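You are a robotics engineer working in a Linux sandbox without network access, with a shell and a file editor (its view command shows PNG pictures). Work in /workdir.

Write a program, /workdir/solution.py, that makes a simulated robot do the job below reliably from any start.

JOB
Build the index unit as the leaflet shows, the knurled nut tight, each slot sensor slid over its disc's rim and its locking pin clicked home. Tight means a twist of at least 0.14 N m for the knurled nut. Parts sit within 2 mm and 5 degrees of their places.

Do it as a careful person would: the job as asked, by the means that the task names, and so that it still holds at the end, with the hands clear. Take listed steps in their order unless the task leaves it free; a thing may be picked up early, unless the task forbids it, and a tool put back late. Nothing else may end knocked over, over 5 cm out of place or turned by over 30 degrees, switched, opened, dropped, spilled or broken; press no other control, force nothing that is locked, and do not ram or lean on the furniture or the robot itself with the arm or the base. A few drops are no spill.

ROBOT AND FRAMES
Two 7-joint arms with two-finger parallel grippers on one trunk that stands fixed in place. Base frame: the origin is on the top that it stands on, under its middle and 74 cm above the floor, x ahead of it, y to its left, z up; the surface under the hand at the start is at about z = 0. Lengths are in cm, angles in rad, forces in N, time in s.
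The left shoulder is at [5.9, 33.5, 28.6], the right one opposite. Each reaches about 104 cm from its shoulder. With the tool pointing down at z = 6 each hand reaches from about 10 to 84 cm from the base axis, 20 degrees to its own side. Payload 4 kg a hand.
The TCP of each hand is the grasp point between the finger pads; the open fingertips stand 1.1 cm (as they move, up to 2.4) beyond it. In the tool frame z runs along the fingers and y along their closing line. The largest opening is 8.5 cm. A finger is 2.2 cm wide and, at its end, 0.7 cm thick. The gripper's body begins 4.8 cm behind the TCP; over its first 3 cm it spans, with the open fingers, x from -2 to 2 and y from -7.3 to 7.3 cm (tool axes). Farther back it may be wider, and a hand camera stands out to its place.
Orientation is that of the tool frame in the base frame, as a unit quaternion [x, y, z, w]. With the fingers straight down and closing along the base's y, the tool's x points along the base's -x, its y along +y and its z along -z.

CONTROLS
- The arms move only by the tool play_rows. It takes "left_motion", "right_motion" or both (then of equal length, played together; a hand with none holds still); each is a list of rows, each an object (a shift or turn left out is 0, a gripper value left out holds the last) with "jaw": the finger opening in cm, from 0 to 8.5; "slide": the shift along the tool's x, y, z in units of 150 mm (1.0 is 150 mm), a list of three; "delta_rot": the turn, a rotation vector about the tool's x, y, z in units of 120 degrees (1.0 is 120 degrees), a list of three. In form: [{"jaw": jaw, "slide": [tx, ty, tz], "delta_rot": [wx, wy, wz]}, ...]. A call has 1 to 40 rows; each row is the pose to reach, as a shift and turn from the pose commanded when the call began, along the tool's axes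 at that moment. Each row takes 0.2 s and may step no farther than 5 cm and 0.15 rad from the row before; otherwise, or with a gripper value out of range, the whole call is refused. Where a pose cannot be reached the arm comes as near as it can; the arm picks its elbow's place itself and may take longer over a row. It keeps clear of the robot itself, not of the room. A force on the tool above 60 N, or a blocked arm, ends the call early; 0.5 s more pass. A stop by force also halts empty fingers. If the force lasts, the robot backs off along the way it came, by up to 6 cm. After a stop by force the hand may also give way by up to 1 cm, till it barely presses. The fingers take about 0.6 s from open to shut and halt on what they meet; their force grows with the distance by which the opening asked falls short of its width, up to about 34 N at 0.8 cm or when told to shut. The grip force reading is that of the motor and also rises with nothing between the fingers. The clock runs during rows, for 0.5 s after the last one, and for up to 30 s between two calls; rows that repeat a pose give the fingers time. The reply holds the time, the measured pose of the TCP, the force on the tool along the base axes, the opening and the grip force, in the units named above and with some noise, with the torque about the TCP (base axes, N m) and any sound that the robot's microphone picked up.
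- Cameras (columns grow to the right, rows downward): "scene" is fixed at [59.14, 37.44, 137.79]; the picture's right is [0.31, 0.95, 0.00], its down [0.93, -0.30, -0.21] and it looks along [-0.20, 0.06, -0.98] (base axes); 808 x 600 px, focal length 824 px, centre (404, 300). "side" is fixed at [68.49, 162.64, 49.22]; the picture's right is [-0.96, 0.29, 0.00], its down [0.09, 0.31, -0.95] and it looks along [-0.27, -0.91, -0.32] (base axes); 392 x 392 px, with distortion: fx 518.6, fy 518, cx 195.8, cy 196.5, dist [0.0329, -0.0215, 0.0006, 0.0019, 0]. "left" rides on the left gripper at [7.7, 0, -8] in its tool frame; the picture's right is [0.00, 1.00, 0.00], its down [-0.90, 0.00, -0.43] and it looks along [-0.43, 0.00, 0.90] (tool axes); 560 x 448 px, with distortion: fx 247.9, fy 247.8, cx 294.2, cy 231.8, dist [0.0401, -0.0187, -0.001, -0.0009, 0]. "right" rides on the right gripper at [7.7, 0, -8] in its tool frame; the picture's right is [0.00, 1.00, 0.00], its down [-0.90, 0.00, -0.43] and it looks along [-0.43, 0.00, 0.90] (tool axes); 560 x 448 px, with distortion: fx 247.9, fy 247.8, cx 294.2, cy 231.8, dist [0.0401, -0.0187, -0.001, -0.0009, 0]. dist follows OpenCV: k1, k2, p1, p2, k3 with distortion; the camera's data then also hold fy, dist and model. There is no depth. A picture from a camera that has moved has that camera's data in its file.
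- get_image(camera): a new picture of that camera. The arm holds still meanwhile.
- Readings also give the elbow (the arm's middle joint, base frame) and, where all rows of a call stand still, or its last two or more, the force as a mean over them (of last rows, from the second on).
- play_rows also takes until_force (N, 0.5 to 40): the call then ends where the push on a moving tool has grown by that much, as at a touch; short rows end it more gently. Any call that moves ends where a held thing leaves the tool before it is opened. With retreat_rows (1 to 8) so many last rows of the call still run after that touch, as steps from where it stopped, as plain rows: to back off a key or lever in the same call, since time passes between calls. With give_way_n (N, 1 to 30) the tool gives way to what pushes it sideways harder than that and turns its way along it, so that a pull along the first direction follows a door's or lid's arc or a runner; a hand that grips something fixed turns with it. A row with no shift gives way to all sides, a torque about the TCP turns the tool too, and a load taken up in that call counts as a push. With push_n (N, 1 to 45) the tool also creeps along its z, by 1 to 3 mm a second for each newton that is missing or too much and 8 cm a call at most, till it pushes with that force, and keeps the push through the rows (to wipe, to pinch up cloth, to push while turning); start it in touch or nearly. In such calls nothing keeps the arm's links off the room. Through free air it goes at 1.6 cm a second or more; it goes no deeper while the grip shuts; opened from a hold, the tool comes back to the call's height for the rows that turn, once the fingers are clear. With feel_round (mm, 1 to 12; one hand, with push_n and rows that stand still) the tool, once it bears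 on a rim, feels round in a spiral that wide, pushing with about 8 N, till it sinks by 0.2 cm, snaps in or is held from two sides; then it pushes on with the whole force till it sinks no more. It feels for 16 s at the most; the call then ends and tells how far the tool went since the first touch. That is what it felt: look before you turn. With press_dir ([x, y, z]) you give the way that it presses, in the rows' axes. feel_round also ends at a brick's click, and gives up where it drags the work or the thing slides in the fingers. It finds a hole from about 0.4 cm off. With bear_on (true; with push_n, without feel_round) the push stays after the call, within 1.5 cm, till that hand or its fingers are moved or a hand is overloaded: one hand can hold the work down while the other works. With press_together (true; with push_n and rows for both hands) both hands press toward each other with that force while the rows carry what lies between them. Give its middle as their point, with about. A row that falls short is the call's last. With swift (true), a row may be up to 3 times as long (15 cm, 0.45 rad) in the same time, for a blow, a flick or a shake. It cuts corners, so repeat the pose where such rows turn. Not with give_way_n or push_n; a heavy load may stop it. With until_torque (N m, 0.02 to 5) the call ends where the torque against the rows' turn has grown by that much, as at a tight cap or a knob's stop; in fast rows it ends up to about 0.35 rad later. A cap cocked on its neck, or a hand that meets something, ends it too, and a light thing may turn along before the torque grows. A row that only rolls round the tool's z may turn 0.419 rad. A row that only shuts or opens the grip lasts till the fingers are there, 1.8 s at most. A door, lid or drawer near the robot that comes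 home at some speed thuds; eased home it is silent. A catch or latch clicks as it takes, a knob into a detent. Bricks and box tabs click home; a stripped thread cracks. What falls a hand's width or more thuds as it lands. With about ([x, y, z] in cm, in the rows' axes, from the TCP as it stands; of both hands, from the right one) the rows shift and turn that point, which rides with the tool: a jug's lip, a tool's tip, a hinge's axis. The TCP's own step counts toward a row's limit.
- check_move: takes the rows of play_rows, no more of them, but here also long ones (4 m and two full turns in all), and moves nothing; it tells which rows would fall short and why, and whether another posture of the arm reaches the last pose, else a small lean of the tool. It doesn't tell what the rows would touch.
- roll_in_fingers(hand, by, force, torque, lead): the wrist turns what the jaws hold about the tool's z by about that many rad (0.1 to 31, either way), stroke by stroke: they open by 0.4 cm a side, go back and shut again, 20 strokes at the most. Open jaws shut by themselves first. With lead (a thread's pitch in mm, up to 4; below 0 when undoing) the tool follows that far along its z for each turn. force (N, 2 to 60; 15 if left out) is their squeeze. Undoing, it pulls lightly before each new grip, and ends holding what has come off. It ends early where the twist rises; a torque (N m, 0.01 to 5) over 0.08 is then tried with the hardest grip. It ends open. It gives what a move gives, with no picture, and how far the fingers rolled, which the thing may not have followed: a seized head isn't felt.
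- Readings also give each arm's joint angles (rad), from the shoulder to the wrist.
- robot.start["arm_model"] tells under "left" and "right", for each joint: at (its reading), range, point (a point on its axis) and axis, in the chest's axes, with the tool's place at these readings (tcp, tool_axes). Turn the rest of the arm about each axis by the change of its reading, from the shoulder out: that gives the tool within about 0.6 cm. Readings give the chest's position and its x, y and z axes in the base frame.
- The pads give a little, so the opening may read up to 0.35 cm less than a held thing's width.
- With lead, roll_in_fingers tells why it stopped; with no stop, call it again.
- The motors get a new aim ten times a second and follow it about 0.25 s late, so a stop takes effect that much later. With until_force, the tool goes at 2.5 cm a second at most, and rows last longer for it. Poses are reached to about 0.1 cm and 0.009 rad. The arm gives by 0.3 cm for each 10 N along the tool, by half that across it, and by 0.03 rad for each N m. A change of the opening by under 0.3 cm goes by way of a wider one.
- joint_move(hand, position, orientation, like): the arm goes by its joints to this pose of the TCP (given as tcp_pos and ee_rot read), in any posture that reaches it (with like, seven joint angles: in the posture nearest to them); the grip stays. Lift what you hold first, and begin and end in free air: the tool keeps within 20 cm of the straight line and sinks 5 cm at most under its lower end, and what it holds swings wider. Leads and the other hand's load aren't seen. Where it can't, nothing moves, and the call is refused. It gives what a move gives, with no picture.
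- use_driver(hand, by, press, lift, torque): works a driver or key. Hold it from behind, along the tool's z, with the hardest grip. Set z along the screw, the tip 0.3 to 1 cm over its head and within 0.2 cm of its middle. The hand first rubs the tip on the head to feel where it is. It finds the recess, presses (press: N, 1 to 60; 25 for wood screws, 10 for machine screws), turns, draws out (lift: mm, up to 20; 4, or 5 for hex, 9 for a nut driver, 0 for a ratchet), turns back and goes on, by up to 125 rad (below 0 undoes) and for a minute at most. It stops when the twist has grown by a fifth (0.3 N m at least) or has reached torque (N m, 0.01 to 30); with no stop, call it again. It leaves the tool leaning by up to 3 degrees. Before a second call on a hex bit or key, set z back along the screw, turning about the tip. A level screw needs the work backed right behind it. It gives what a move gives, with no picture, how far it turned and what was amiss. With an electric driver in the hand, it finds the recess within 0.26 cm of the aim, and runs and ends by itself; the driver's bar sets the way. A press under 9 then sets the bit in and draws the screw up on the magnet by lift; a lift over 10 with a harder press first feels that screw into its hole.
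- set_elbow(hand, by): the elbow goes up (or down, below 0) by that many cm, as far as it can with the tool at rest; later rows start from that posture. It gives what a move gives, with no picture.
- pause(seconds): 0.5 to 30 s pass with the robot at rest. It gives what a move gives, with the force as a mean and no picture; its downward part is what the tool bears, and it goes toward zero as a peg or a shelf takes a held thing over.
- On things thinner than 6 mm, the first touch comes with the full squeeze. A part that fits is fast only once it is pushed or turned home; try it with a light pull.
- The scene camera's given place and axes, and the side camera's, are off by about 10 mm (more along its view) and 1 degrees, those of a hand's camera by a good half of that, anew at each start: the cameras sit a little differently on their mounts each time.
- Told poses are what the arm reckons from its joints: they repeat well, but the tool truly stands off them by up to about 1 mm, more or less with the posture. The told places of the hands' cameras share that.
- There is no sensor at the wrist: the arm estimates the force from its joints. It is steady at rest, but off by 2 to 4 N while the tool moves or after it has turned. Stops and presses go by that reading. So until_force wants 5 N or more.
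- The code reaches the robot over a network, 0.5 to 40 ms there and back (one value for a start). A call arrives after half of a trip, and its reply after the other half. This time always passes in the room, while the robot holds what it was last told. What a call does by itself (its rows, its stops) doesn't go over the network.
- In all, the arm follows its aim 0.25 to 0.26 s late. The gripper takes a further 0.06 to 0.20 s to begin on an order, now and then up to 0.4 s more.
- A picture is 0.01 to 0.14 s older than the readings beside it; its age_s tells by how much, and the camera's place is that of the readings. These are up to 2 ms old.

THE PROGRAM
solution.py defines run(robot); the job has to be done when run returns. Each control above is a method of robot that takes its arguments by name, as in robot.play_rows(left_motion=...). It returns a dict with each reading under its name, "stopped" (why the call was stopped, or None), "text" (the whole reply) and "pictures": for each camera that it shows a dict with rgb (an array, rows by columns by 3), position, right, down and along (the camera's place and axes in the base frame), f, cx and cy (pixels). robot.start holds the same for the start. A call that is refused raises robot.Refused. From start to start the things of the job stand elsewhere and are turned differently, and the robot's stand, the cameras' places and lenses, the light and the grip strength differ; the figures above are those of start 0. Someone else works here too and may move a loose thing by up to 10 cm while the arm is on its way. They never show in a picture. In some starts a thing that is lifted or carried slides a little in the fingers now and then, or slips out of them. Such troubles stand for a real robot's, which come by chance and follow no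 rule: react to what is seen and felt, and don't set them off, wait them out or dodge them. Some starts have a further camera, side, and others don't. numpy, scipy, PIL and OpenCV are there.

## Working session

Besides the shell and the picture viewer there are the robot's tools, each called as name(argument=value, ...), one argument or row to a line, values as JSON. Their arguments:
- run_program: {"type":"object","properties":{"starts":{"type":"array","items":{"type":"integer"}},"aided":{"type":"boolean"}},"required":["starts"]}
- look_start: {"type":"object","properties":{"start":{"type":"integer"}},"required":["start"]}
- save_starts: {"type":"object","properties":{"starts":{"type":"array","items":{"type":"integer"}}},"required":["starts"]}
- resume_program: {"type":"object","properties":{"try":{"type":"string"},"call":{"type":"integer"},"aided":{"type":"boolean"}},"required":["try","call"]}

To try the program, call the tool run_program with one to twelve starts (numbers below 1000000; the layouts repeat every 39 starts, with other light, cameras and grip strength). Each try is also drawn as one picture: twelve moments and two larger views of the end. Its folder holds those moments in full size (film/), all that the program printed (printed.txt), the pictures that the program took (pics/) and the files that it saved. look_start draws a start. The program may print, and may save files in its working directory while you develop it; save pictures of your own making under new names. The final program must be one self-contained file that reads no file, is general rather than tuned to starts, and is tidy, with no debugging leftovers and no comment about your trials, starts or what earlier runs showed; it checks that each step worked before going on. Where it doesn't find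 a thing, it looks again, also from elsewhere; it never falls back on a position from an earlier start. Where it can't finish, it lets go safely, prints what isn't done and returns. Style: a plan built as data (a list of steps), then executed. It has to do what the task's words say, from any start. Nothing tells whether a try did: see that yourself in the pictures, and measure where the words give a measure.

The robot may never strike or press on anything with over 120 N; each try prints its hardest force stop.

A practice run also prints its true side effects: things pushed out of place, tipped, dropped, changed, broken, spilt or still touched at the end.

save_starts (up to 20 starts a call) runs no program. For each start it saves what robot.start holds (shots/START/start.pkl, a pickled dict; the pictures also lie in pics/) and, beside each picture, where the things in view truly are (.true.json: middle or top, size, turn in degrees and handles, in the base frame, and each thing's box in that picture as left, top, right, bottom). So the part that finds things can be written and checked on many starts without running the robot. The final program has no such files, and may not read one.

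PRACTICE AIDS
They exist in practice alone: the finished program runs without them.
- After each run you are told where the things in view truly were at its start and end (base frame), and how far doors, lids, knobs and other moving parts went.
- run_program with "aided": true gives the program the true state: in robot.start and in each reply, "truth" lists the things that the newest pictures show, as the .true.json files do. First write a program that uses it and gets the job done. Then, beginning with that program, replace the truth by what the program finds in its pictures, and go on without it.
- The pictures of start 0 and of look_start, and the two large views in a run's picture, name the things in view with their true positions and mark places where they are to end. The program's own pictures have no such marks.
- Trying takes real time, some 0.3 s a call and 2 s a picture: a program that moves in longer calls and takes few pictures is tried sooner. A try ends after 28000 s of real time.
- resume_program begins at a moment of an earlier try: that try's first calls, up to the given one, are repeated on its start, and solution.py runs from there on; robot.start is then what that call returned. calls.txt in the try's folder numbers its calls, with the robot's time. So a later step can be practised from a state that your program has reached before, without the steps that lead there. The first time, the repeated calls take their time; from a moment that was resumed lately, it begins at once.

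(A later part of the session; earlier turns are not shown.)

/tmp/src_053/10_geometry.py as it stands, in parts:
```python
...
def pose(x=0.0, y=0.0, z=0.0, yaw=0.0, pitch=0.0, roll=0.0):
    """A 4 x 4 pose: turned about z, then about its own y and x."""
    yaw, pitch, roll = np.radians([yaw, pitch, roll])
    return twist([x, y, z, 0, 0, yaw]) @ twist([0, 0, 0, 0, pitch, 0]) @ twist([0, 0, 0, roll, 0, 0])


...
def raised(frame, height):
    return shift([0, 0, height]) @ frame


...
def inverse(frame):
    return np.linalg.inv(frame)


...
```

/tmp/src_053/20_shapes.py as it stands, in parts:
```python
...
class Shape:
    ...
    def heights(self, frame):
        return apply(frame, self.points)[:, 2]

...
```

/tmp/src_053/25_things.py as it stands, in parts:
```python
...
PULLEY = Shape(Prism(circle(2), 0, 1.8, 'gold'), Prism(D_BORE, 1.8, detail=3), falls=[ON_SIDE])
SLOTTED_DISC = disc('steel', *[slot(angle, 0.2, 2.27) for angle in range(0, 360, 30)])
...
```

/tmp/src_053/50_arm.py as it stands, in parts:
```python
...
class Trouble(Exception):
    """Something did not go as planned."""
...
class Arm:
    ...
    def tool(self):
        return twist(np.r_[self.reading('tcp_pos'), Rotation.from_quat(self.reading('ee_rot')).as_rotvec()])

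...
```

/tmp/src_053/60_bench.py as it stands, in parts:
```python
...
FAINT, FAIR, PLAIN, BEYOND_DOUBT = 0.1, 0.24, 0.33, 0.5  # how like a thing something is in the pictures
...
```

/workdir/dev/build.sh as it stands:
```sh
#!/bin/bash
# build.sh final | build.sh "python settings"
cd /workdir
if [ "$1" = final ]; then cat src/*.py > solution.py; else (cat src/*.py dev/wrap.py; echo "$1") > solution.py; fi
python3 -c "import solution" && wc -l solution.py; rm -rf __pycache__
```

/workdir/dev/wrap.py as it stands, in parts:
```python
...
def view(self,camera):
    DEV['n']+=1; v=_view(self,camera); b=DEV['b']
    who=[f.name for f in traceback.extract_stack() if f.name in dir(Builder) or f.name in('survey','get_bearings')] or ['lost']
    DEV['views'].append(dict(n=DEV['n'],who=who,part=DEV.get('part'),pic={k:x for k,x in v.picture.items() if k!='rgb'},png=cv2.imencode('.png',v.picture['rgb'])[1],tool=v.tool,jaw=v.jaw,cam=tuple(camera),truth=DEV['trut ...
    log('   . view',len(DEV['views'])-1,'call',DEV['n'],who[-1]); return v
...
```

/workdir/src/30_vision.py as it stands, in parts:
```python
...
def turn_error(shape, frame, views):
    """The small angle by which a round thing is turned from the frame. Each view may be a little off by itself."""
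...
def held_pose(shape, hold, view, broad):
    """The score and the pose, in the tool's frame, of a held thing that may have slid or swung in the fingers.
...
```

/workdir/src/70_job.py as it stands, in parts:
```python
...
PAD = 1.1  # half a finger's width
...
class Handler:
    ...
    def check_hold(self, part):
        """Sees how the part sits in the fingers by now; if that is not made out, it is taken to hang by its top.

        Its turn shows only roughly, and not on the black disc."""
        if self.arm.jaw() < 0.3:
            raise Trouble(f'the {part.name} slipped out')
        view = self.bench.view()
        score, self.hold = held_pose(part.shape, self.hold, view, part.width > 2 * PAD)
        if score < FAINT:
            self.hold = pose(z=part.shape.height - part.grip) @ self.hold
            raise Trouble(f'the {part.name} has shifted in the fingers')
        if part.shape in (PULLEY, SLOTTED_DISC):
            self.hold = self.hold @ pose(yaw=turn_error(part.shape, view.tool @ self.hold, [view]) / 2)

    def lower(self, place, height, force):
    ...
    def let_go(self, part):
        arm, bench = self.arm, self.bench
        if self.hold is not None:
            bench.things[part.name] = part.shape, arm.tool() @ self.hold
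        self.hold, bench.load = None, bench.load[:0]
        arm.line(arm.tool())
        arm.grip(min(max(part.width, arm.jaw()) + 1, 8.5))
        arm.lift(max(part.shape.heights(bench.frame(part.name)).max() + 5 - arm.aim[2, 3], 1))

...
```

run_program(
  starts=[186,120,121,123,151,168],
  aided=true,
)

```text
start 186: the program ran to its end; ended at 553 s after 303 calls; force stops 0; side effects: none; picture: runs/055_start186/film.png
truly, at the start (base frame, cm): ball bearing middle [47.7, 55.3, 0.8], turned 33.0 degrees; index shaft middle [45.6, 30.3, 4.1], turned -170.0 degrees; timing pulley middle [39.5, 53.1, 0.9], turned -23.0 degrees; slotted disc middle [57.8, 54.8, 0.6], turned 65.0 degrees; spacer ring middle [42.5, 72.9, 0.5], turned 81.0 degrees; home disc middle [64.3, 49.5, 0.6], turned -48.0 degrees; short slot sensor middle [19.9, 12.7, 3.0], turned -173.0 degrees; tall slot sensor middle [33.7, 4.3, 3.9], turned -62.0 degrees; knurled nut middle [50.9, 40.8, 0.7], turned 10.0 degrees; locking pin middle [31.5, 53.9, 1.8], turned 101.0 degrees; locking pin middle [45.7, 37.1, 1.8], turned -76.0 degrees; index unit leaflet middle [55.0, 19.5, 13.3], turned -135.0 degrees; shaft board middle [32.2, 22.3, 1.1], turned -135.0 degrees
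truly, at the end (base frame, cm): ball bearing middle [43.1, 40.3, 2.5], turned -11.0 degrees; index shaft middle [43.1, 40.4, 5.9], turned -165.0 degrees; timing pulley middle [39.5, 53.1, 0.9], turned -23.0 degrees; slotted disc middle [57.8, 54.8, 0.6], turned 65.0 degrees; spacer ring middle [42.5, 72.9, 0.5], turned 81.0 degrees; home disc middle [64.3, 49.5, 0.6], turned -48.0 degrees; short slot sensor middle [19.9, 12.7, 3.0], turned -173.0 degrees; tall slot sensor middle [46.5, 43.6, 5.1], turned 45.0 degrees; knurled nut middle [50.9, 40.8, 0.7], turned 10.0 degrees; locking pin middle [31.5, 53.9, 1.8], turned 101.0 degrees; locking pin middle [45.7, 37.1, 1.8], turned -76.0 degrees; index unit leaflet middle [55.0, 19.5, 13.3], turned -135.0 degrees; shaft board middle [32.2, 22.3, 1.1], turned -135.0 degrees
An attempt to slide the tall sensor in failed: the arm was stopped on its way: stopped in row 4 (left hand): the held thing left the tool; the commanded pose is now the measured one
An attempt to slide the tall sensor in failed: there is no free way
The index unit is built.

start 120: the program ran to its end; ended at 344 s after 166 calls; force stops 0; side effects: none; picture: runs/055_start120/film.png
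truly, at the start (base frame, cm): ball bearing middle [47.9, 54.5, 0.8], turned 54.0 degrees; index shaft middle [26.5, 45.4, 4.1], turned 14.0 degrees; timing pulley middle [29.3, 57.4, 0.9], turned -60.0 degrees; slotted disc middle [58.1, 53.0, 0.6], turned -161.0 degrees; spacer ring middle [34.5, 44.7, 0.5], turned 173.0 degrees; home disc middle [41.6, 50.4, 0.6], turned -65.0 degrees; short slot sensor middle [27.9, 32.3, 2.8], turned 21.0 degrees; tall slot sensor middle [33.7, 53.9, 3.9], turned -122.0 degrees; knurled nut middle [43.1, 67.9, 0.7], turned 162.0 degrees; locking pin middle [21.6, 40.1, 1.8], turned -79.0 degrees; locking pin middle [20.0, 21.6, 1.8], turned -169.0 degrees; shaft board middle [32.2, 22.3, 1.1], turned -135.0 degrees; index unit leaflet middle [60.8, 26.1, 13.3], turned -143.0 degrees
truly, at the end (base frame, cm): ball bearing middle [43.1, 40.3, 2.5], turned 40.0 degrees; index shaft middle [43.1, 40.3, 5.9], turned -24.0 degrees; timing pulley middle [29.3, 57.4, 0.9], turned -60.0 degrees; slotted disc middle [58.1, 53.0, 0.6], turned -161.0 degrees; spacer ring middle [34.5, 44.7, 0.5], turned 173.0 degrees; home disc middle [41.6, 50.4, 0.6], turned -65.0 degrees; short slot sensor middle [27.9, 32.3, 2.8], turned 21.0 degrees; tall slot sensor middle [46.5, 43.6, 5.1], turned 45.0 degrees; knurled nut middle [43.1, 67.9, 0.7], turned 162.0 degrees; locking pin middle [21.6, 40.1, 1.8], turned -79.0 degrees; locking pin middle [20.0, 21.6, 1.8], turned -169.0 degrees; index unit leaflet middle [60.8, 26.1, 13.3], turned -143.0 degrees; shaft board middle [32.2, 22.3, 1.1], turned -135.0 degrees
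An attempt to put the shaft into the bearing failed: the shaft has shifted in the fingers
An attempt to slide the tall sensor in failed: the arm was stopped on its way: stopped in row 3 (left hand): the held thing left the tool; the commanded pose is now the measured one
The index unit is built.

start 121: the program ran to its end; ended at 1343 s after 349 calls; force stops 0; side effects: ix shaft on the floor; picture: runs/055_start121/film.png
truly, at the start (base frame, cm): ball bearing middle [31.4, 56.9, 0.8], turned 57.0 degrees; index shaft middle [26.3, 53.8, 4.1], turned -122.0 degrees; timing pulley middle [50.1, 36.4, 0.9], turned 57.0 degrees; slotted disc middle [38.6, 48.8, 0.6], turned 56.0 degrees; spacer ring middle [50.0, 66.2, 0.5], turned -15.0 degrees; home disc middle [42.8, 61.3, 0.6], turned 51.0 degrees; short slot sensor middle [21.5, 40.5, 2.8], turned -4.0 degrees; tall slot sensor middle [34.7, 40.9, 3.9], turned -5.0 degrees; knurled nut middle [57.7, 47.8, 0.7], turned 11.0 degrees; locking pin middle [31.5, 30.4, 1.8], turned 97.0 degrees; locking pin middle [28.1, 28.2, 1.8], turned 160.0 degrees; shaft board middle [32.2, 22.3, 1.1], turned -135.0 degrees; index unit leaflet middle [58.9, 24.1, 13.3], turned -138.0 degrees
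truly, at the end (base frame, cm): ball bearing middle [43.1, 40.3, 2.5], turned -64.0 degrees; index shaft middle [61.2, 44.0, -73.1], turned 65.0 degrees; timing pulley middle [50.1, 36.4, 0.9], turned 57.0 degrees; slotted disc middle [38.6, 48.8, 0.6], turned 56.0 degrees; spacer ring middle [50.0, 66.2, 0.5], turned -15.0 degrees; home disc middle [42.8, 61.3, 0.6], turned 51.0 degrees; short slot sensor middle [21.5, 40.5, 2.8], turned -4.0 degrees; tall slot sensor middle [34.7, 40.9, 3.9], turned -5.0 degrees; knurled nut middle [57.7, 47.8, 0.7], turned 11.0 degrees; locking pin middle [31.5, 30.4, 1.8], turned 97.0 degrees; locking pin middle [28.1, 28.2, 1.8], turned 160.0 degrees
An attempt to put the bearing into its housing failed: the bearing slipped out
An attempt to put the shaft into the bearing failed: the shaft has shifted in the fingers
An attempt to put the shaft into the bearing failed: the shaft is no longer there
An attempt to put the shaft into the bearing failed: the shaft cannot be gripped where it is
Stopped, since the shaft was not found. Not done: put the shaft into the bearing; find the shaft's flat; slide the tall sensor in

start 123: the program ran to its end; ended at 605 s after 245 calls; force stops 0; side effects: none; picture: runs/055_start123/film.png
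truly, at the start (base frame, cm): ball bearing middle [58.8, 73.0, 0.8], turned -42.0 degrees; index shaft middle [38.3, 37.4, 4.1], turned -9.0 degrees; timing pulley middle [64.2, 62.3, 0.9], turned -6.0 degrees; slotted disc middle [50.0, 57.4, 0.6], turned -76.0 degrees; spacer ring middle [45.9, 68.2, 0.5], turned 109.0 degrees; home disc middle [43.0, 62.8, 0.6], turned 44.0 degrees; short slot sensor middle [20.6, 34.5, 2.8], turned -43.0 degrees; tall slot sensor middle [22.5, 43.9, 3.9], turned -166.0 degrees; knurled nut middle [53.3, 64.7, 0.7], turned -7.0 degrees; locking pin middle [54.9, 41.1, 1.8], turned -50.0 degrees; locking pin middle [39.9, 52.8, 1.8], turned -159.0 degrees; shaft board middle [39.2, 29.4, 1.1], turned -135.0 degrees; index unit leaflet middle [62.0, 26.3, 13.3], turned -131.0 degrees
truly, at the end (base frame, cm): ball bearing middle [50.2, 47.4, 2.5], turned -57.0 degrees; index shaft middle [50.2, 47.3, 5.9], turned 15.0 degrees; timing pulley middle [64.2, 62.3, 0.9], turned -6.0 degrees; slotted disc middle [50.0, 57.4, 0.6], turned -76.0 degrees; spacer ring middle [45.9, 68.2, 0.5], turned 109.0 degrees; home disc middle [43.0, 62.8, 0.6], turned 44.0 degrees; short slot sensor middle [20.6, 34.5, 2.8], turned -43.0 degrees; tall slot sensor middle [53.5, 50.7, 5.1], turned 45.0 degrees; knurled nut middle [53.3, 64.7, 0.7], turned -7.0 degrees; locking pin middle [54.9, 41.1, 1.8], turned -50.0 degrees; locking pin middle [39.9, 52.8, 1.8], turned -159.0 degrees; index unit leaflet middle [62.0, 26.3, 13.3], turned -131.0 degrees; shaft board middle [39.2, 29.4, 1.1], turned -135.0 degrees
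An attempt to find the shaft's flat failed: the shaft is not in its place
An attempt to find the shaft's flat failed: the shaft has shifted in the fingers
An attempt to slide the tall sensor in failed: the tall sensor slipped out
The index unit is built.

start 151: the program ran to its end; ended at 312 s after 150 calls; force stops 0; side effects: none; picture: runs/055_start151/film.png
truly, at the start (base frame, cm): ball bearing middle [60.3, 44.1, 0.8], turned 128.0 degrees; index shaft middle [36.5, 43.8, 4.1], turned 76.0 degrees; timing pulley middle [70.3, 60.0, 0.9], turned 139.0 degrees; slotted disc middle [66.7, 53.6, 0.6], turned 36.0 degrees; spacer ring middle [59.1, 62.3, 0.5], turned 164.0 degrees; home disc middle [47.7, 61.8, 0.6], turned -111.0 degrees; short slot sensor middle [23.4, 34.6, 2.8], turned -133.0 degrees; tall slot sensor middle [24.9, 52.1, 3.9], turned 6.0 degrees; knurled nut middle [40.8, 67.6, 0.7], turned -85.0 degrees; locking pin middle [31.3, 41.8, 1.8], turned 76.0 degrees; locking pin middle [35.2, 38.6, 1.8], turned 177.0 degrees; shaft board middle [39.2, 29.3, 1.1], turned -135.0 degrees; index unit leaflet middle [67.8, 30.5, 13.3], turned -139.0 degrees
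truly, at the end (base frame, cm): ball bearing middle [50.2, 47.4, 2.5], turned 129.0 degrees; index shaft middle [50.2, 47.4, 5.9], turned 93.0 degrees; timing pulley middle [70.3, 60.0, 0.9], turned 139.0 degrees; slotted disc middle [66.7, 53.6, 0.6], turned 36.0 degrees; spacer ring middle [59.1, 62.3, 0.5], turned 164.0 degrees; home disc middle [47.7, 61.8, 0.6], turned -111.0 degrees; short slot sensor middle [23.4, 34.6, 2.8], turned -133.0 degrees; tall slot sensor middle [53.6, 50.8, 5.1], turned 45.0 degrees; knurled nut middle [40.8, 67.6, 0.7], turned -85.0 degrees; locking pin middle [31.3, 41.8, 1.8], turned 76.0 degrees; locking pin middle [35.2, 38.6, 1.8], turned 177.0 degrees; index unit leaflet middle [67.8, 30.5, 13.3], turned -139.0 degrees; shaft board middle [39.2, 29.3, 1.1], turned -135.0 degrees
An attempt to put the shaft into the bearing failed: the shaft has shifted in the fingers
The index unit is built.

start 168: the program ran to its end; ended at 842 s after 294 calls; force stops 0; side effects: none; picture: runs/055_start168/film.png
truly, at the start (base frame, cm): ball bearing middle [34.9, 55.8, 0.8], turned 41.0 degrees; index shaft middle [43.6, 32.1, 4.1], turned -143.0 degrees; timing pulley middle [40.3, 64.2, 0.9], turned 164.0 degrees; slotted disc middle [50.8, 38.5, 0.6], turned 39.0 degrees; spacer ring middle [27.6, 44.2, 0.5], turned 37.0 degrees; home disc middle [54.4, 63.8, 0.6], turned -163.0 degrees; short slot sensor middle [35.5, 4.5, 2.8], turned -105.0 degrees; tall slot sensor middle [14.7, 40.3, 3.9], turned -36.0 degrees; knurled nut middle [44.3, 71.6, 0.7], turned 128.0 degrees; locking pin middle [13.6, 26.3, 1.8], turned 27.0 degrees; locking pin middle [27.1, 27.0, 1.8], turned 75.0 degrees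; shaft board middle [32.2, 22.3, 1.1], turned -135.0 degrees; index unit leaflet middle [59.9, 24.1, 13.3], turned -128.0 degrees
truly, at the end (base frame, cm): ball bearing middle [43.1, 40.3, 2.5], turned 26.0 degrees; index shaft middle [43.1, 40.4, 5.9], turned -178.0 degrees; timing pulley middle [40.3, 64.2, 0.9], turned 164.0 degrees; slotted disc middle [50.8, 38.5, 0.6], turned 39.0 degrees; spacer ring middle [27.6, 44.2, 0.5], turned 37.0 degrees; home disc middle [54.4, 63.8, 0.6], turned -163.0 degrees; short slot sensor middle [35.5, 4.5, 2.8], turned -105.0 degrees; tall slot sensor middle [11.5, 38.7, 3.9], turned -160.0 degrees; knurled nut middle [44.3, 71.6, 0.7], turned 128.0 degrees; locking pin middle [13.6, 26.3, 1.8], turned 27.0 degrees; locking pin middle [27.1, 27.0, 1.8], turned 75.0 degrees; shaft board middle [32.2, 22.3, 1.1], turned -135.0 degrees
An attempt to put the shaft into the bearing failed: the shaft has shifted in the fingers
An attempt to put the shaft into the bearing failed: the fingers missed the shaft
An attempt to slide the tall sensor in failed: the tall sensor slipped out
An attempt to slide the tall sensor in failed: there is no free way
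An attempt to slide the tall sensor in failed: there is no free way
An attempt to slide the tall sensor in failed: there is no free way
An attempt to slide the tall sensor in failed: there is no free way
Stopped, since all 5 attempts failed. Not done: slide the tall sensor in
```

```bash
cd /workdir; for s in 121 168; do echo "=== $s"; grep -n -v -E "^   \. |sightings|find_turn|calibrate" runs/055_start$s/log.txt | sed -n '/STEP fit shaft/,$p' | cut -c1-175 | head -48; done
```

```text
=== 121
118:STEP fit shaft call 85 real 306
125:  examine shaft 0.53 [26.27 53.83 -0.01] y-1.3 l0.0 (9s)
126:  search shaft [26.27 53.83 -0.01] y-1.3 l0.0 TRUE [26.3, 53.8, 4.1] y-122.0 t0 z0.0 (9s)
127:  plan_move [26.27 53.83  5.41] y-121 t0 -> [43.15 40.31  7.22] y-165 t0  (5s)
136:  SLID 2.997284999921083
141:  held_pose -0.01 [ 0.   -0.01  0.97] 0.1 was [43.13 40.28  4.75] y-44.8 l0.3 TRUE [43.1, 40.3, 5.9] y-166.0 t0 z1.8 (0s)
150:  TROUBLE the shaft has shifted in the fingers
151:STEP fit shaft call 110 real 359
167:  examine shaft 0.08 [21.91 55.36  4.25] y-88.9 l119.1 (128s)
193:  examine shaft 0.19 [39.04 40.3   0.32] y-125.1 l36.0 (124s)
210:  examine shaft 0.18 [35.65 34.18 -0.12] y32.5 l19.5 (95s)
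225:  examine shaft 0.21 [44.01 41.46  3.25] y-127.0 l96.0 (78s)
239:  examine shaft 0.23 [44.72 41.04  3.99] y-96.0 l109.5 (86s)
240:  search shaft [44.72 41.04  3.99] y-96.0 l109.5 TRUE [61.2, 44.0, -73.1] y65.0 t96 z-74.6 (668s)
241:  plan_move [49.06 44.64  4.37] y-141 t45 -> [42.12 38.32  7.  ] y-117 t-65  (2s)
248:  TROUBLE the shaft is no longer there
249:STEP fit shaft call 170 real 1057
263:  examine shaft 0.21 [51.05 48.87  2.62] y46.8 l96.0 (68s)
277:  examine shaft 0.21 [50.98 49.16  3.12] y115.1 l98.9 (92s)
302:  examine shaft 0.21 [37.78 19.46  6.14] y-82.7 l139.7 (75s)
316:  examine shaft 0.24 [36.55 21.74  2.61] y43.2 l96.0 (87s)
317:  search shaft [36.55 21.74  2.61] y43.2 l96.0 TRUE [61.2, 44.0, -73.1] y65.0 t96 z-74.6 (452s)
318:  TROUBLE the shaft cannot be gripped where it is
319:STEP fit shaft call 210 real 1528
333:  examine shaft 0.20 [34.93 19.34  5.04] y65.9 l125.3 (89s)
360:  examine shaft 0.19 [36.45 32.95  0.37] y-143.3 l36.0 (84s)
374:  examine shaft 0.23 [51.8  47.31  3.28] y42.6 l96.0 (90s)
388:  examine shaft 0.22 [48.39 38.44  4.26] y-78.6 l107.7 (89s)
402:  examine shaft 0.22 [37.21 32.61  0.16] y15.3 l20.0 (97s)
440:  examine shaft 0.22 [50.26 46.62  0.35] y48.7 l36.0 (81s)
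454:  examine shaft 0.20 [42.7  44.94  2.6 ] y132.7 l96.0 (109s)
468:  examine shaft 0.21 [38.03 38.87  2.62] y-131.3 l96.0 (105s)
484:  examine shaft 0.19 [33.96 18.8   6.26] y62.2 l137.4 (103s)
502:  examine shaft 0.18 [-9.7  15.14  0.1 ] y-49.4 l10.0 (99s)
531:END 349 real 3693
=== 168
88:STEP fit shaft call 62 real 270
94:  examine shaft 0.44 [43.59 32.16 -0.03] y1.7 l0.0 (7s)
95:  search shaft [43.59 32.16 -0.03] y1.7 l0.0 TRUE [43.6, 32.1, 4.1] y-143.0 t0 z0.0 (7s)
96:  plan_move [43.59 32.16  5.39] y-178 t0 -> [43.09 40.35  7.22] y-165 t0  (2s)
105:  SLID 3.9137893305456553
108:  held_pose -0.08 [ 0.   -0.   -0.05] 0.0 was [43.11 40.41  4.76] y14.8 l0.2 TRUE [45.0, 40.7, 5.0] y-146.0 t34 z0.9 (0s)
116:  TROUBLE the shaft has shifted in the fingers
117:STEP fit shaft call 83 real 310
131:  examine shaft 0.39 [47.84 29.36  1.34] y-6.3 l96.0 (125s)
145:  examine shaft 0.34 [47.84 29.39  1.31] y-6.2 l96.0 (142s)
146:  search shaft [47.84 29.39  1.31] y-6.2 l96.0 TRUE [43.8, 29.8, 0.9] y87.0 t96 z-1.0 (267s)
147:  plan_move [43.78 29.77  2.83] y-186 t0 -> [45.21 55.1   2.85] y-141 t0 RELAY (7s)
157:  held_pose 0.32 [-0.    0.   -0.12] 0.5 was [48.38 57.68  2.86] y38.4 l96.2 TRUE [45.3, 55.1, 2.5] y132.0 t96 z0.5 (0s)
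160:  lower gap 0.09 (3s)
164:  move False TRUE [45.3, 55.1, 0.9] y133.0 t96 z-1.0 (325s)
178:  examine shaft 0.35 [48.61 57.51  1.66] y14.4 l101.2 (105s)
179:  search shaft [48.61 57.51  1.66] y14.4 l101.2 TRUE [45.3, 55.1, 0.9] y133.0 t96 z-1.0 (105s)
180:  plan_move [48.24 57.18  2.98] y-138 t0 -> [42.33 57.1   3.3 ] y-33 t0 RELAY (11s)
189:  TROUBLE the fingers missed the shaft
190:STEP fit shaft call 129 real 782
204:  examine shaft 0.40 [48.42 57.35  1.28] y42.7 l96.0 (70s)
205:  search shaft [48.42 57.35  1.28] y42.7 l96.0 TRUE [45.5, 54.6, 0.9] y138.0 t96 z-1.0 (70s)
206:  plan_move [43.2  52.44  2.99] y-137 t-32 -> [41.42 42.13  8.75] y-45 t64  (3s)
217:  held_pose 0.45 [ 0.03 -0.    0.1 ] -0.7 was [43.11 40.34  4.81] y-44.8 l0.1 TRUE [43.1, 40.5, 8.9] y-179.0 t1 z4.8 (0s)
220:  lower gap -0.04 (8s)
225:  move True TRUE [43.1, 40.4, 5.9] y-178.0 t0 z1.8 (132s)
226:STEP find_flat call 153 real 913
241:STEP fit tall sensor call 166 real 949
250:  examine tall sensor 0.64 [13.87 40.85  0.  ] y-35.7 l0.0 (17s)
251:  search tall sensor [13.87 40.85  0.  ] y-35.7 l0.0 TRUE [14.7, 40.3, 3.9] y-36.0 t0 z0.0 (17s)
252:  plan_move [15.34 39.78  7.28] y-216 t45 -> [47.02 44.27  8.48] y-135 t45  (0s)
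261:  SLID 2.4790449517868023
270:  TROUBLE the tall sensor slipped out
271:STEP fit tall sensor call 189 real 996
285:  examine tall sensor 0.01 [45.61 41.83  1.28] y43.9 l16.0 (18s)
329:  examine tall sensor 0.63 [12.29 39.06 -0.06] y-159.8 l0.0 (42s)
330:  search tall sensor [12.29 39.06 -0.06] y-159.8 l0.0 TRUE [11.5, 38.8, 3.9] y-160.0 t0 z0.0 (137s)
331:  plan_move [13.08 39.35  8.16] y-160 t32 -> [45.14 42.39  9.42] y45 t32  (0s)
341:  TROUBLE there is no free way
342:STEP fit tall sensor call 242 real 1233
353:  examine tall sensor 0.55 [12.24 39.03 -0.03] y-159.8 l0.0 (27s)
354:  search tall sensor [12.24 39.03 -0.03] y-159.8 l0.0 TRUE [11.4, 38.7, 3.9] y-160.0 t0 z0.0 (27s)
355:  plan_move [13.03 39.32  8.19] y-160 t32 -> [41.79 51.17  8.22] y-165 t32 RELAY (3s)
365:  TROUBLE there is no free way
366:STEP fit tall sensor call 259 real 1360
377:  examine tall sensor 0.59 [12.31 39.05  0.  ] y-159.7 l0.0 (36s)
378:  search tall sensor [12.31 39.05  0.  ] y-159.7 l0.0 TRUE [11.5, 38.7, 3.9] y-160.0 t0 z0.0 (36s)
379:  plan_move [13.1  39.34  8.22] y-160 t32 -> [46.03 55.42  8.22] y-165 t32 RELAY (3s)
```

```bash
cd /workdir && sed -n 136,150p runs/055_start121/log.txt | cut -c1-200; echo; sed -n 105,116p runs/055_start168/log.txt | cut -c1-200; echo;  sed -n 331,341p runs/055_start168/log.txt | cut -c1-200; echo; grep -n -B14 "no free way" runs/055_start186/log.txt | grep -v sightings | cut -c1-200; cat dev/mock.py | head -60
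```

```text
  SLID 2.997284999921083
   . 99 189.4 rows  [26.29 53.8  17.  ] y-121 t0 err [-0.05 -0.05  0.02] F [0.9, -0.3, 0.3] 0.03 w 1.02   TRUE [26.2, 53.8, 12.8] y-122.0 t0 z8.7 
   . 100 191.6 swing  [43.15 40.32 17.  ] y-165 t-0 err [0.05 0.03 0.  ] F [0.4, -0.3, 0.5] -0.12 w 1.02   TRUE [43.2, 40.4, 12.8] y-166.0 t0 z8.7 
   . 101 192.9 rows  [43.15 40.32 10.16] y-165 t-0 err [-0.03 -0.01 -0.05] F [0.6, 0.1, 1.0] 0.14 w 1.02   TRUE [43.1, 40.3, 5.9] y-166.0 t0 z1.8 
   . view 31 call 102 check_hold
  held_pose -0.01 [ 0.   -0.01  0.97] 0.1 was [43.13 40.28  4.75] y-44.8 l0.3 TRUE [43.1, 40.3, 5.9] y-166.0 t0 z1.8 (0s)
   . 103 194.9 rows  [43.15 40.32 22.  ] y-165 t-0 err [-0.05  0.    0.05] F [0.3, 0.8, 0.4] -0.07 w 1.02   TRUE [43.1, 40.4, 17.8] y-166.0 t0 z13.7 
   . 104 197.0 swing  [26.29 53.8  22.  ] y-121 t-0 err [-0.06  0.01 -0.07] F [0.6, -1.0, -0.5] -0.03 w 1.02   TRUE [26.2, 53.8, 17.7] y-122.0 t0 z13.6 
   . 105 198.5 rows  [26.29 53.8  12.75] y-121 t-0 err [-0.07 -0.03 -0.05] F [0.1, -2.1, -0.3] 0.04 w 1.02   TRUE [26.2, 53.8, 8.5] y-122.0 t0 z4.4 
   . 106 203.1 rows {'until_force': 7} [26.29 53.8   8.78] y-121 t-0 err [-0.04  0.02  0.01] F [0.2, 0.1, -1.2] -0.02 w 1.02   TRUE [26.2, 53.8, 4.6] y-122.0 t0 z0.5 
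   . 107 204.5 rows {'until_force': 7} [26.29 53.8   4.81] y-121 t-0 err [-0.05  0.    3.5 ] F [-0.4, -0.7, 1.8] 0.04 w 1.02 stopped in row 5 (left hand): the force   TRUE [26.2, 53.8, 4.1] y-122.0 t0
   . 108 205.2 rows  [26.24 53.8   8.31] y-121 t0 err [-0. -0.  0.] F [-0.5, -0.6, 1.7] 0.04 w 1.02   TRUE [26.2, 53.8, 4.1] y-122.0 t0 z0.0 
   . 109 206.1 rows {'jaw': 2.15} [26.24 53.8   8.31] y-121 t0 err [-0.   -0.   -0.01] F [-0.4, -0.8, 1.8] 0.01 w 2.18   TRUE [26.2, 53.8, 4.1] y-122.0 t0 z0.0 
   . 110 207.0 rows  [26.24 53.8   9.98] y-121 t0 err [ 0.01  0.03 -0.02] F [0.5, 1.5, 0.6] -0.09 w 2.18   TRUE [26.2, 53.8, 4.1] y-122.0 t0 z0.0 
  TROUBLE the shaft has shifted in the fingers

  SLID 3.9137893305456553
   . 75 147.8 swing  [43.06 40.32 10.24] y-165 t-0 err [ 0.03  0.05 -0.04] F [0.8, 0.3, -0.8] -0.06 w 0.7   TRUE [45.0, 40.7, 5.1] y-146.0 t33 z0.9 
   . view 26 call 76 check_hold
  held_pose -0.08 [ 0.   -0.   -0.05] 0.0 was [43.11 40.41  4.76] y14.8 l0.2 TRUE [45.0, 40.7, 5.0] y-146.0 t34 z0.9 (0s)
   . 77 149.2 rows  [43.06 40.32 16.  ] y-165 t-0 err [ 0.04 -0.01  0.1 ] F [0.1, 0.8, -1.3] -0.11 w 0.7   TRUE [45.1, 40.7, 11.0] y-146.0 t34 z6.8 
   . 78 150.5 swing  [43.55 32.13 16.  ] y-178 t0 err [-0.02 -0.04  0.05] F [0.9, 0.8, -0.7] -0.01 w 0.7   TRUE [45.5, 32.0, 10.9] y-160.0 t34 z6.8 
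   . 79 151.6 rows  [43.55 32.13 11.98] y-178 t0 err [-0.04 -0.04 -0.08] F [0.5, 0.0, 0.0] -0.19 w 0.7   TRUE [45.5, 32.0, 6.8] y-159.0 t34 z2.6 
   . 80 156.2 rows {'until_force': 7} [43.55 32.13  8.  ] y-178 t0 err [ 0.01 -0.08  0.57] F [0.4, 0.6, -1.7] -0.05 w 0.7 stopped in row 20 (left hand): the force  TRUE [45.8, 32.1, 3.6] y-159.0 t38 z
   . 81 157.0 rows  [43.56 32.05  8.57] y-178 t-0 err [-0.01  0.   -0.03] F [0.2, 0.2, -1.8] -0.08 w 0.7   TRUE [45.8, 32.1, 3.5] y-159.0 t38 z-0.5 
   . 82 157.9 rows {'jaw': 2.15} [43.56 32.05  8.57] y-178 t-0 err [ 0.02  0.1  -0.03] F [0.1, 0.3, -0.8] -0.08 w 2.15   TRUE [43.9, 30.7, 0.9] y87.0 t96 z-1.0 
   . 83 159.0 rows  [43.56 32.05 11.19] y-178 t-0 err [0.04 0.08 0.04] F [0.4, 1.0, -2.0] 0.07 w 2.15   TRUE [43.8, 29.8, 0.9] y87.0 t96 z-1.0 
  TROUBLE the shaft has shifted in the fingers

  plan_move [13.08 39.35  8.16] y-160 t32 -> [45.14 42.39  9.42] y45 t32  (0s)
   . 234 579.1 rows {'jaw': 3.4} [14.79 34.86 24.38] y-136 t25 err [0.03 0.02 0.03] F [2.1, 2.1, -0.9] 0.12 w 3.39   TRUE [11.5, 38.8, 3.9] y-160.0 t0 z0.0 
   . 235 590.1 swing  [13.08 39.35 12.69] y-160 t32 err [-0.02  0.05  0.  ] F [2.8, 1.9, -0.5] 0.17 w 3.39   TRUE [11.5, 38.8, 3.9] y-160.0 t0 z0.0 
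   . view 78 call 236 pick
   . 237 592.9 rows {'until_force': 10} [13.07 39.36  8.18] y-160 t32 err [-0.03 -0.03  0.02] F [-1.9, 0.1, 0.7] 0.1 w 3.39   TRUE [11.5, 38.8, 3.9] y-160.0 t0 z0.0 
   . 238 594.0 rows {'jaw': 0.0} [13.07 39.36  8.18] y-160 t32 err [-0.03  0.01  0.03] F [-2.2, 0.2, 0.3] 0.15 w 1.99   TRUE [11.4, 38.7, 3.9] y-160.0 t0 z0.0 
   . 239 625.1 rows {'until_force': 7} [13.07 39.36  4.21] y-160 t32 err [-0.01  0.01  4.  ] F [0.6, -0.3, 0.5] -0.14 w 1.99 stopped in row 2 (left hand): the force   TRUE [11.4, 38.7, 3.9] y-160.0 t0
   . 240 625.8 rows  [13.06 39.37  8.21] y-160 t32 err [-0.01  0.    0.  ] F [0.6, -0.5, 0.0] -0.18 w 1.99   TRUE [11.4, 38.7, 3.9] y-160.0 t0 z0.0 
   . 241 627.0 rows {'jaw': 3.0} [13.06 39.37  8.21] y-160 t32 err [-0.01  0.    0.  ] F [0.5, -0.6, 0.0] -0.17 w 3.0   TRUE [11.4, 38.7, 3.9] y-160.0 t0 z0.0 
   . 242 628.5 rows  [13.06 39.37 12.71] y-160 t32 err [0.03 0.   0.02] F [0.3, -1.5, -1.5] -0.36 w 3.0   TRUE [11.4, 38.7, 3.9] y-160.0 t0 z0.0 
  TROUBLE there is no free way

344-  SHORT [('left hand out of reach, approached as far as the arm can', 'row 1 (row 1: the arm would meet the other arm; short by 1.8 cm and 0.0 rad)')] [ 1.05  0.6  -0.36  1.81  0.28  0.79 -0.94]
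345-   . 234 407.5 rows  [17.71 -9.38 25.  ] y-216 t0 err [  0.     0.   -14.59] F [-1.5, 0.1, -0.2] 0.1 w 3.0   TRUE [24.2, -12.4, 1.0] y170.0 t90 z0.0 
346-  OUT the arm fell short of a pose
347-  SHORT [('left hand out of reach, approached as far as the arm can', 'row 1 (row 1: the arm would meet the other arm; short by 1.9 cm and 0.0 rad)')] [ 1.05  0.6  -0.36  1.81  0.28  0.79 -0.94]
348-   . 235 408.7 rows  [17.71 -9.38 22.  ] y-216 t0 err [  0.     0.   -11.59] F [-1.4, -0.3, -0.3] 0.1 w 3.0   TRUE [24.2, -12.4, 1.0] y170.0 t90 z0.0 
349-  OUT the arm fell short of a pose
350-  SHORT [('left hand out of reach, approached as far as the arm can', 'row 1 (row 1: the arm would meet the other arm; short by 1.9 cm and 0.0 rad)')] [ 1.05  0.6  -0.36  1.81  0.28  0.79 -0.94]
351-   . 236 410.0 rows  [17.71 -9.38 22.  ] y-216 t0 err [  0.     0.   -11.59] F [-1.3, -0.9, -0.4] 0.15 w 3.0   TRUE [24.2, -12.4, 1.0] y170.0 t90 z0.0 
352-  OUT the arm fell short of a pose
353-  SHORT [('left hand out of reach, approached as far as the arm can', 'row 1 (row 1: the arm would meet the other arm; short by 1.9 cm and 0.0 rad)')] [ 1.05  0.6  -0.36  1.81  0.28  0.79 -0.94]
354-   . 237 411.4 rows  [17.71 -9.38 16.  ] y-216 t0 err [ 0.    0.   -5.59] F [-1.8, -0.5, -1.1] 0.14 w 3.0   TRUE [24.2, -12.4, 1.0] y170.0 t90 z0.0 
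355-  OUT the arm fell short of a pose
356-  SHORT [('left hand out of reach, approached as far as the arm can', 'row 1 (row 1: the arm would meet the other arm; short by 2.0 cm and 0.0 rad)')] [ 1.05  0.6  -0.36  1.81  0.28  0.79 -0.94]
357-   . 238 412.8 rows  [17.71 -9.38 34.  ] y-216 t0 err [  0.     0.   -23.59] F [-2.0, 0.5, -0.7] 0.14 w 3.0   TRUE [24.2, -12.4, 1.0] y170.0 t90 z0.0 
358:  TROUBLE there is no free way
from lib import *
import lib
class R:
    Refused=KeyError
    def __init__(s,i): s.start=pickle.load(open(f'/workdir/shots/{i}/start.pkl','rb')); s.n=0
    def play_rows(s): pass
    joint_move=play_rows
def call(self,control,goal,**k):
    self.aim=goal; self.robot.n+=1; self.reply=dict(self.reply); self.top=max(getattr(self,'top',0),goal[2,3])
    self.q=np.array(k['like']) if 'like' in k else self.chain.solve(goal,getattr(self,'q',None)); return True
Arm.call=call; Arm.view=lambda *a:None
def grip(self,j): self.reply['left_gripper_width']=j
Arm.grip=grip
def joints(s):
    q=s.chain.solve(s.aim,getattr(s,'q',None)); return s.chain.solve(s.aim) if q is None else q
Arm.joints=joints
def tl(F): return int(round(np.degrees(np.arcsin(-F[2,0]))))
def world(i,quick=False):
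    b=Builder(R(i)); B=b.bench; L=layout(i); g=lambda n:[t for t in L if t['name']==n]
    b.make_room(); quick or B.survey()
    bd=g('shaft board')[0]; P=pose(36,33.2,0,-135) if i in(26,35) else pose(bd['centre'][0]+10.9,bd['centre'][1]+18,0,-135)
    lf=(g('index unit leaflet')+[dict(centre=[62,26],yaw=-135)])[0]
    B.things.update(plate=(PLATE,P),leaflet=(EASEL,pose(*lf['centre'][:2],0,lf['yaw'])@pose(0,-9.65,.4,roll=60)))
    if i==35: B.things['leaflet']=EASEL,pose(49.19,22.93,.4,-141.4,roll=60)
    n=quick or len([B.view_from(t) for t in [B.vantage(P[:3,3],*l) for l in CALIBRATION] if B.can_stand(t)])
    B.things['board']=BOARD,true_frame(bd)@pose(-.4)
    for p in PARTS:
        ts=g(NAMES.get(p.name,p.name))
        if len(ts)<=(p.name=='second pin'): continue
        t=ts[p.name=='second pin']; F=true_frame(t)
        if t['tilt']>45: F=pose(*t['centre'][:2],0,t['yaw']+90)@pose(-1.8,0,.66,pitch=88)
        B.things[p.name]=p.shape,F
    return b,n
def one(b,p,moves=True):
    B=b.bench; o=''
    for rep in range(4):
        F=B.frame(p.name); b.arm.top=0
        if moves: B.views_over(apply(F,p.shape.middle),14+p.shape.height/2)
        try: (g,w,op),pl,d=b.plan_move(p)
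        except Trouble: raise Trouble(o+'NOGRIP')
        hold=inverse(g)@F; o+="n"*int(op-w<1)+f"{tl(g)}"+('' if stands(F) else f'>{tl(pl@inverse(hold))}')+('' if p.kind!='sensor' else 'x%.0f'%(10*(inverse(F)@g@pose(z=fingertip(w)-PAD))[0,3]))+('' if d else f'R{lean(pl):.0f}z{p.shape.heights(pl).min():.1f},'.replace('R0z0.0','R').replace('R0z-0.0','R'))
        up=lambda T,F:raised(T,apply(F,p.shape.points)[:,2].max()+5-T[2,3])
        if moves:
            b.arm.grip(op); B.travel(up(g,F)); b.arm.line(g); b.arm.grip(w); del B.things[p.name]; b.hold=hold; b.arm.top=0
            b.carry(p,raised(pl@pose(RUN_IN*(d and p.kind=='sensor')),p.entry*d)); o+=f'^{b.arm.top:.0f}'*bool(b.arm.top>34)
            b.arm.grip(w+1); b.arm.line(up(pl@inverse(hold),pl))
        if 1<lean(pl)<76 and abs(lean(pl)-lean(F))>2: pl=pose(*pl[:2,3],0,heading(pl[:,0]))
        B.things[p.name]=p.shape,raised(pl,-.75*(p.kind=='nut')) if d else p.shape.grounded(pl)
        if d: return o
    raise Trouble(o+'LOOP')
if __name__=='__main__':
  for i in map(int,sys.argv[1:]):
    t0=time.time(); b,n=world(i); out=[]
    for p in PARTS:
        if p.name not in b.bench.things: out.append('?'); b.bench.things[p.name]=p.shape,b.plate()@p.seat; continue
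        if p.name=='pulley': b.flat=(i*77)%360
        try: out.append(one(b,p))
        except Trouble as e: out.append(f'[{p.name}:{e}]'); b.bench.load=b.bench.load[:0]; b.bench.things[p.name]=p.shape,b.plate()@p.seat; b.arm.line(tool_pose([40,45,30],180)); b.arm.q=None
    print(i,f'c{n}',*out,f'{time.time()-t0:.0f}s',flush=True)
```

```bash
cd /workdir && python3 - <<'E'
def sub(p,a,b):
    s=open(p).read(); assert s.count(a)==1,(p,a,s.count(a)); open(p,'w').write(s.replace(a,b))
sub('src/70_job.py','''        score, self.hold = held_pose(part.shape, self.hold, view, part.width > 2 * PAD)
        if score < FAINT:
            self.hold = pose(z=part.shape.height - part.grip) @ self.hold
            raise Trouble(f'the {part.name} has shifted in the fingers')
        if part.shape in (PULLEY, SLOTTED_DISC):
            self.hold = self.hold @ pose(yaw=turn_error(part.shape, view.tool @ self.hold, [view]) / 2)
''','''        score, hold = held_pose(part.shape, self.hold, view, part.width > 2 * PAD)
        if score < FAINT:
            self.hold = inverse(view.tool) @ raised(view.tool @ self.hold, part.grip - part.shape.height)
            raise Trouble(f'the {part.name} has shifted in the fingers')
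        turn = turn_error(part.shape, view.tool @ hold, [view]) if part.shape in (PULLEY, SLOTTED_DISC) else 0
        self.hold = hold @ pose(yaw=turn / 2)
''')
sub('src/70_job.py','''            bench.things[part.name] = part.shape, arm.tool() @ self.hold
''','''            frame = arm.tool() @ self.hold
            bench.things[part.name] = part.shape, raised(frame, max(-part.shape.heights(frame).min(), 0))
''')
E
dev/build.sh "ATTEMPTS=2;slide_test();del PLAN[4:]
_g=Handler.guesses
Handler.guesses=lambda s,p:(x for _,x in zip(range(3),_g(s,p)))"; awk 'length>120{print FILENAME": "FNR": "length}' src/*.py
```

```text
1812 solution.py
```

run_program(
  starts=[121,120],
  aided=true,
)

```text
start 121: the program ran to its end; ended at 206 s after 113 calls; force stops 0; side effects: none; picture: runs/056_start121/film.png
truly, at the start (base frame, cm): ball bearing middle [31.4, 56.9, 0.8], turned 57.0 degrees; index shaft middle [26.3, 53.8, 4.1], turned -122.0 degrees; timing pulley middle [50.1, 36.4, 0.9], turned 57.0 degrees; slotted disc middle [38.6, 48.8, 0.6], turned 56.0 degrees; spacer ring middle [50.0, 66.2, 0.5], turned -15.0 degrees; home disc middle [42.8, 61.3, 0.6], turned 51.0 degrees; short slot sensor middle [21.5, 40.5, 2.8], turned -4.0 degrees; tall slot sensor middle [34.7, 40.9, 3.9], turned -5.0 degrees; knurled nut middle [57.7, 47.8, 0.7], turned 11.0 degrees; locking pin middle [31.5, 30.4, 1.8], turned 97.0 degrees; locking pin middle [28.1, 28.2, 1.8], turned 160.0 degrees; shaft board middle [32.2, 22.3, 1.1], turned -135.0 degrees; index unit leaflet middle [58.9, 24.1, 13.3], turned -138.0 degrees
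truly, at the end (base frame, cm): ball bearing middle [43.1, 40.3, 2.5], turned 41.0 degrees; index shaft middle [43.1, 40.3, 5.9], turned -164.0 degrees; timing pulley middle [50.1, 36.4, 0.9], turned 57.0 degrees; slotted disc middle [38.6, 48.8, 0.6], turned 56.0 degrees; spacer ring middle [50.0, 66.2, 0.5], turned -15.0 degrees; home disc middle [42.8, 61.3, 0.6], turned 51.0 degrees; short slot sensor middle [21.5, 40.5, 2.8], turned -4.0 degrees; tall slot sensor middle [34.7, 40.9, 3.9], turned -5.0 degrees; knurled nut middle [57.7, 47.8, 0.7], turned 11.0 degrees; locking pin middle [31.5, 30.4, 1.8], turned 97.0 degrees; locking pin middle [28.1, 28.2, 1.8], turned 160.0 degrees; index unit leaflet middle [58.9, 24.1, 13.3], turned -138.0 degrees; shaft board middle [32.2, 22.3, 1.1], turned -135.0 degrees
An attempt to put the shaft into the bearing failed: the shaft has shifted in the fingers
The index unit is built.

start 120: the program ran to its end; ended at 213 s after 109 calls; force stops 0; side effects: none; picture: runs/056_start120/film.png
truly, at the start (base frame, cm): ball bearing middle [47.9, 54.5, 0.8], turned 54.0 degrees; index shaft middle [26.5, 45.4, 4.1], turned 14.0 degrees; timing pulley middle [29.3, 57.4, 0.9], turned -60.0 degrees; slotted disc middle [58.1, 53.0, 0.6], turned -161.0 degrees; spacer ring middle [34.5, 44.7, 0.5], turned 173.0 degrees; home disc middle [41.6, 50.4, 0.6], turned -65.0 degrees; short slot sensor middle [27.9, 32.3, 2.8], turned 21.0 degrees; tall slot sensor middle [33.7, 53.9, 3.9], turned -122.0 degrees; knurled nut middle [43.1, 67.9, 0.7], turned 162.0 degrees; locking pin middle [21.6, 40.1, 1.8], turned -79.0 degrees; locking pin middle [20.0, 21.6, 1.8], turned -169.0 degrees; shaft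 board middle [32.2, 22.3, 1.1], turned -135.0 degrees; index unit leaflet middle [60.8, 26.1, 13.3], turned -143.0 degrees
truly, at the end (base frame, cm): ball bearing middle [43.1, 40.3, 2.5], turned 39.0 degrees; index shaft middle [43.1, 40.3, 5.9], turned -22.0 degrees; timing pulley middle [29.3, 57.4, 0.9], turned -60.0 degrees; slotted disc middle [58.1, 53.0, 0.6], turned -161.0 degrees; spacer ring middle [34.5, 44.7, 0.5], turned 173.0 degrees; home disc middle [41.6, 50.4, 0.6], turned -65.0 degrees; short slot sensor middle [27.9, 32.3, 2.8], turned 21.0 degrees; tall slot sensor middle [33.7, 53.9, 3.9], turned -122.0 degrees; knurled nut middle [43.1, 67.9, 0.7], turned 162.0 degrees; locking pin middle [21.6, 40.1, 1.8], turned -79.0 degrees; locking pin middle [20.0, 21.6, 1.8], turned -169.0 degrees; index unit leaflet middle [60.8, 26.1, 13.3], turned -143.0 degrees; shaft board middle [32.2, 22.3, 1.1], turned -135.0 degrees
An attempt to put the shaft into the bearing failed: the shaft has shifted in the fingers
The index unit is built.
```

```bash
cd /workdir && dev/build.sh final && cp solution.py /tmp/solution_057.py && rm -rf /tmp/src_057 && cp -r src /tmp/src_057 && rm -f /tmp/hold_cases.pkl /tmp/turn_cases.pkl; grep -n -i -E "open\(|pickle|truth|debug|trial" solution.py
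```

```text
1661 solution.py
```

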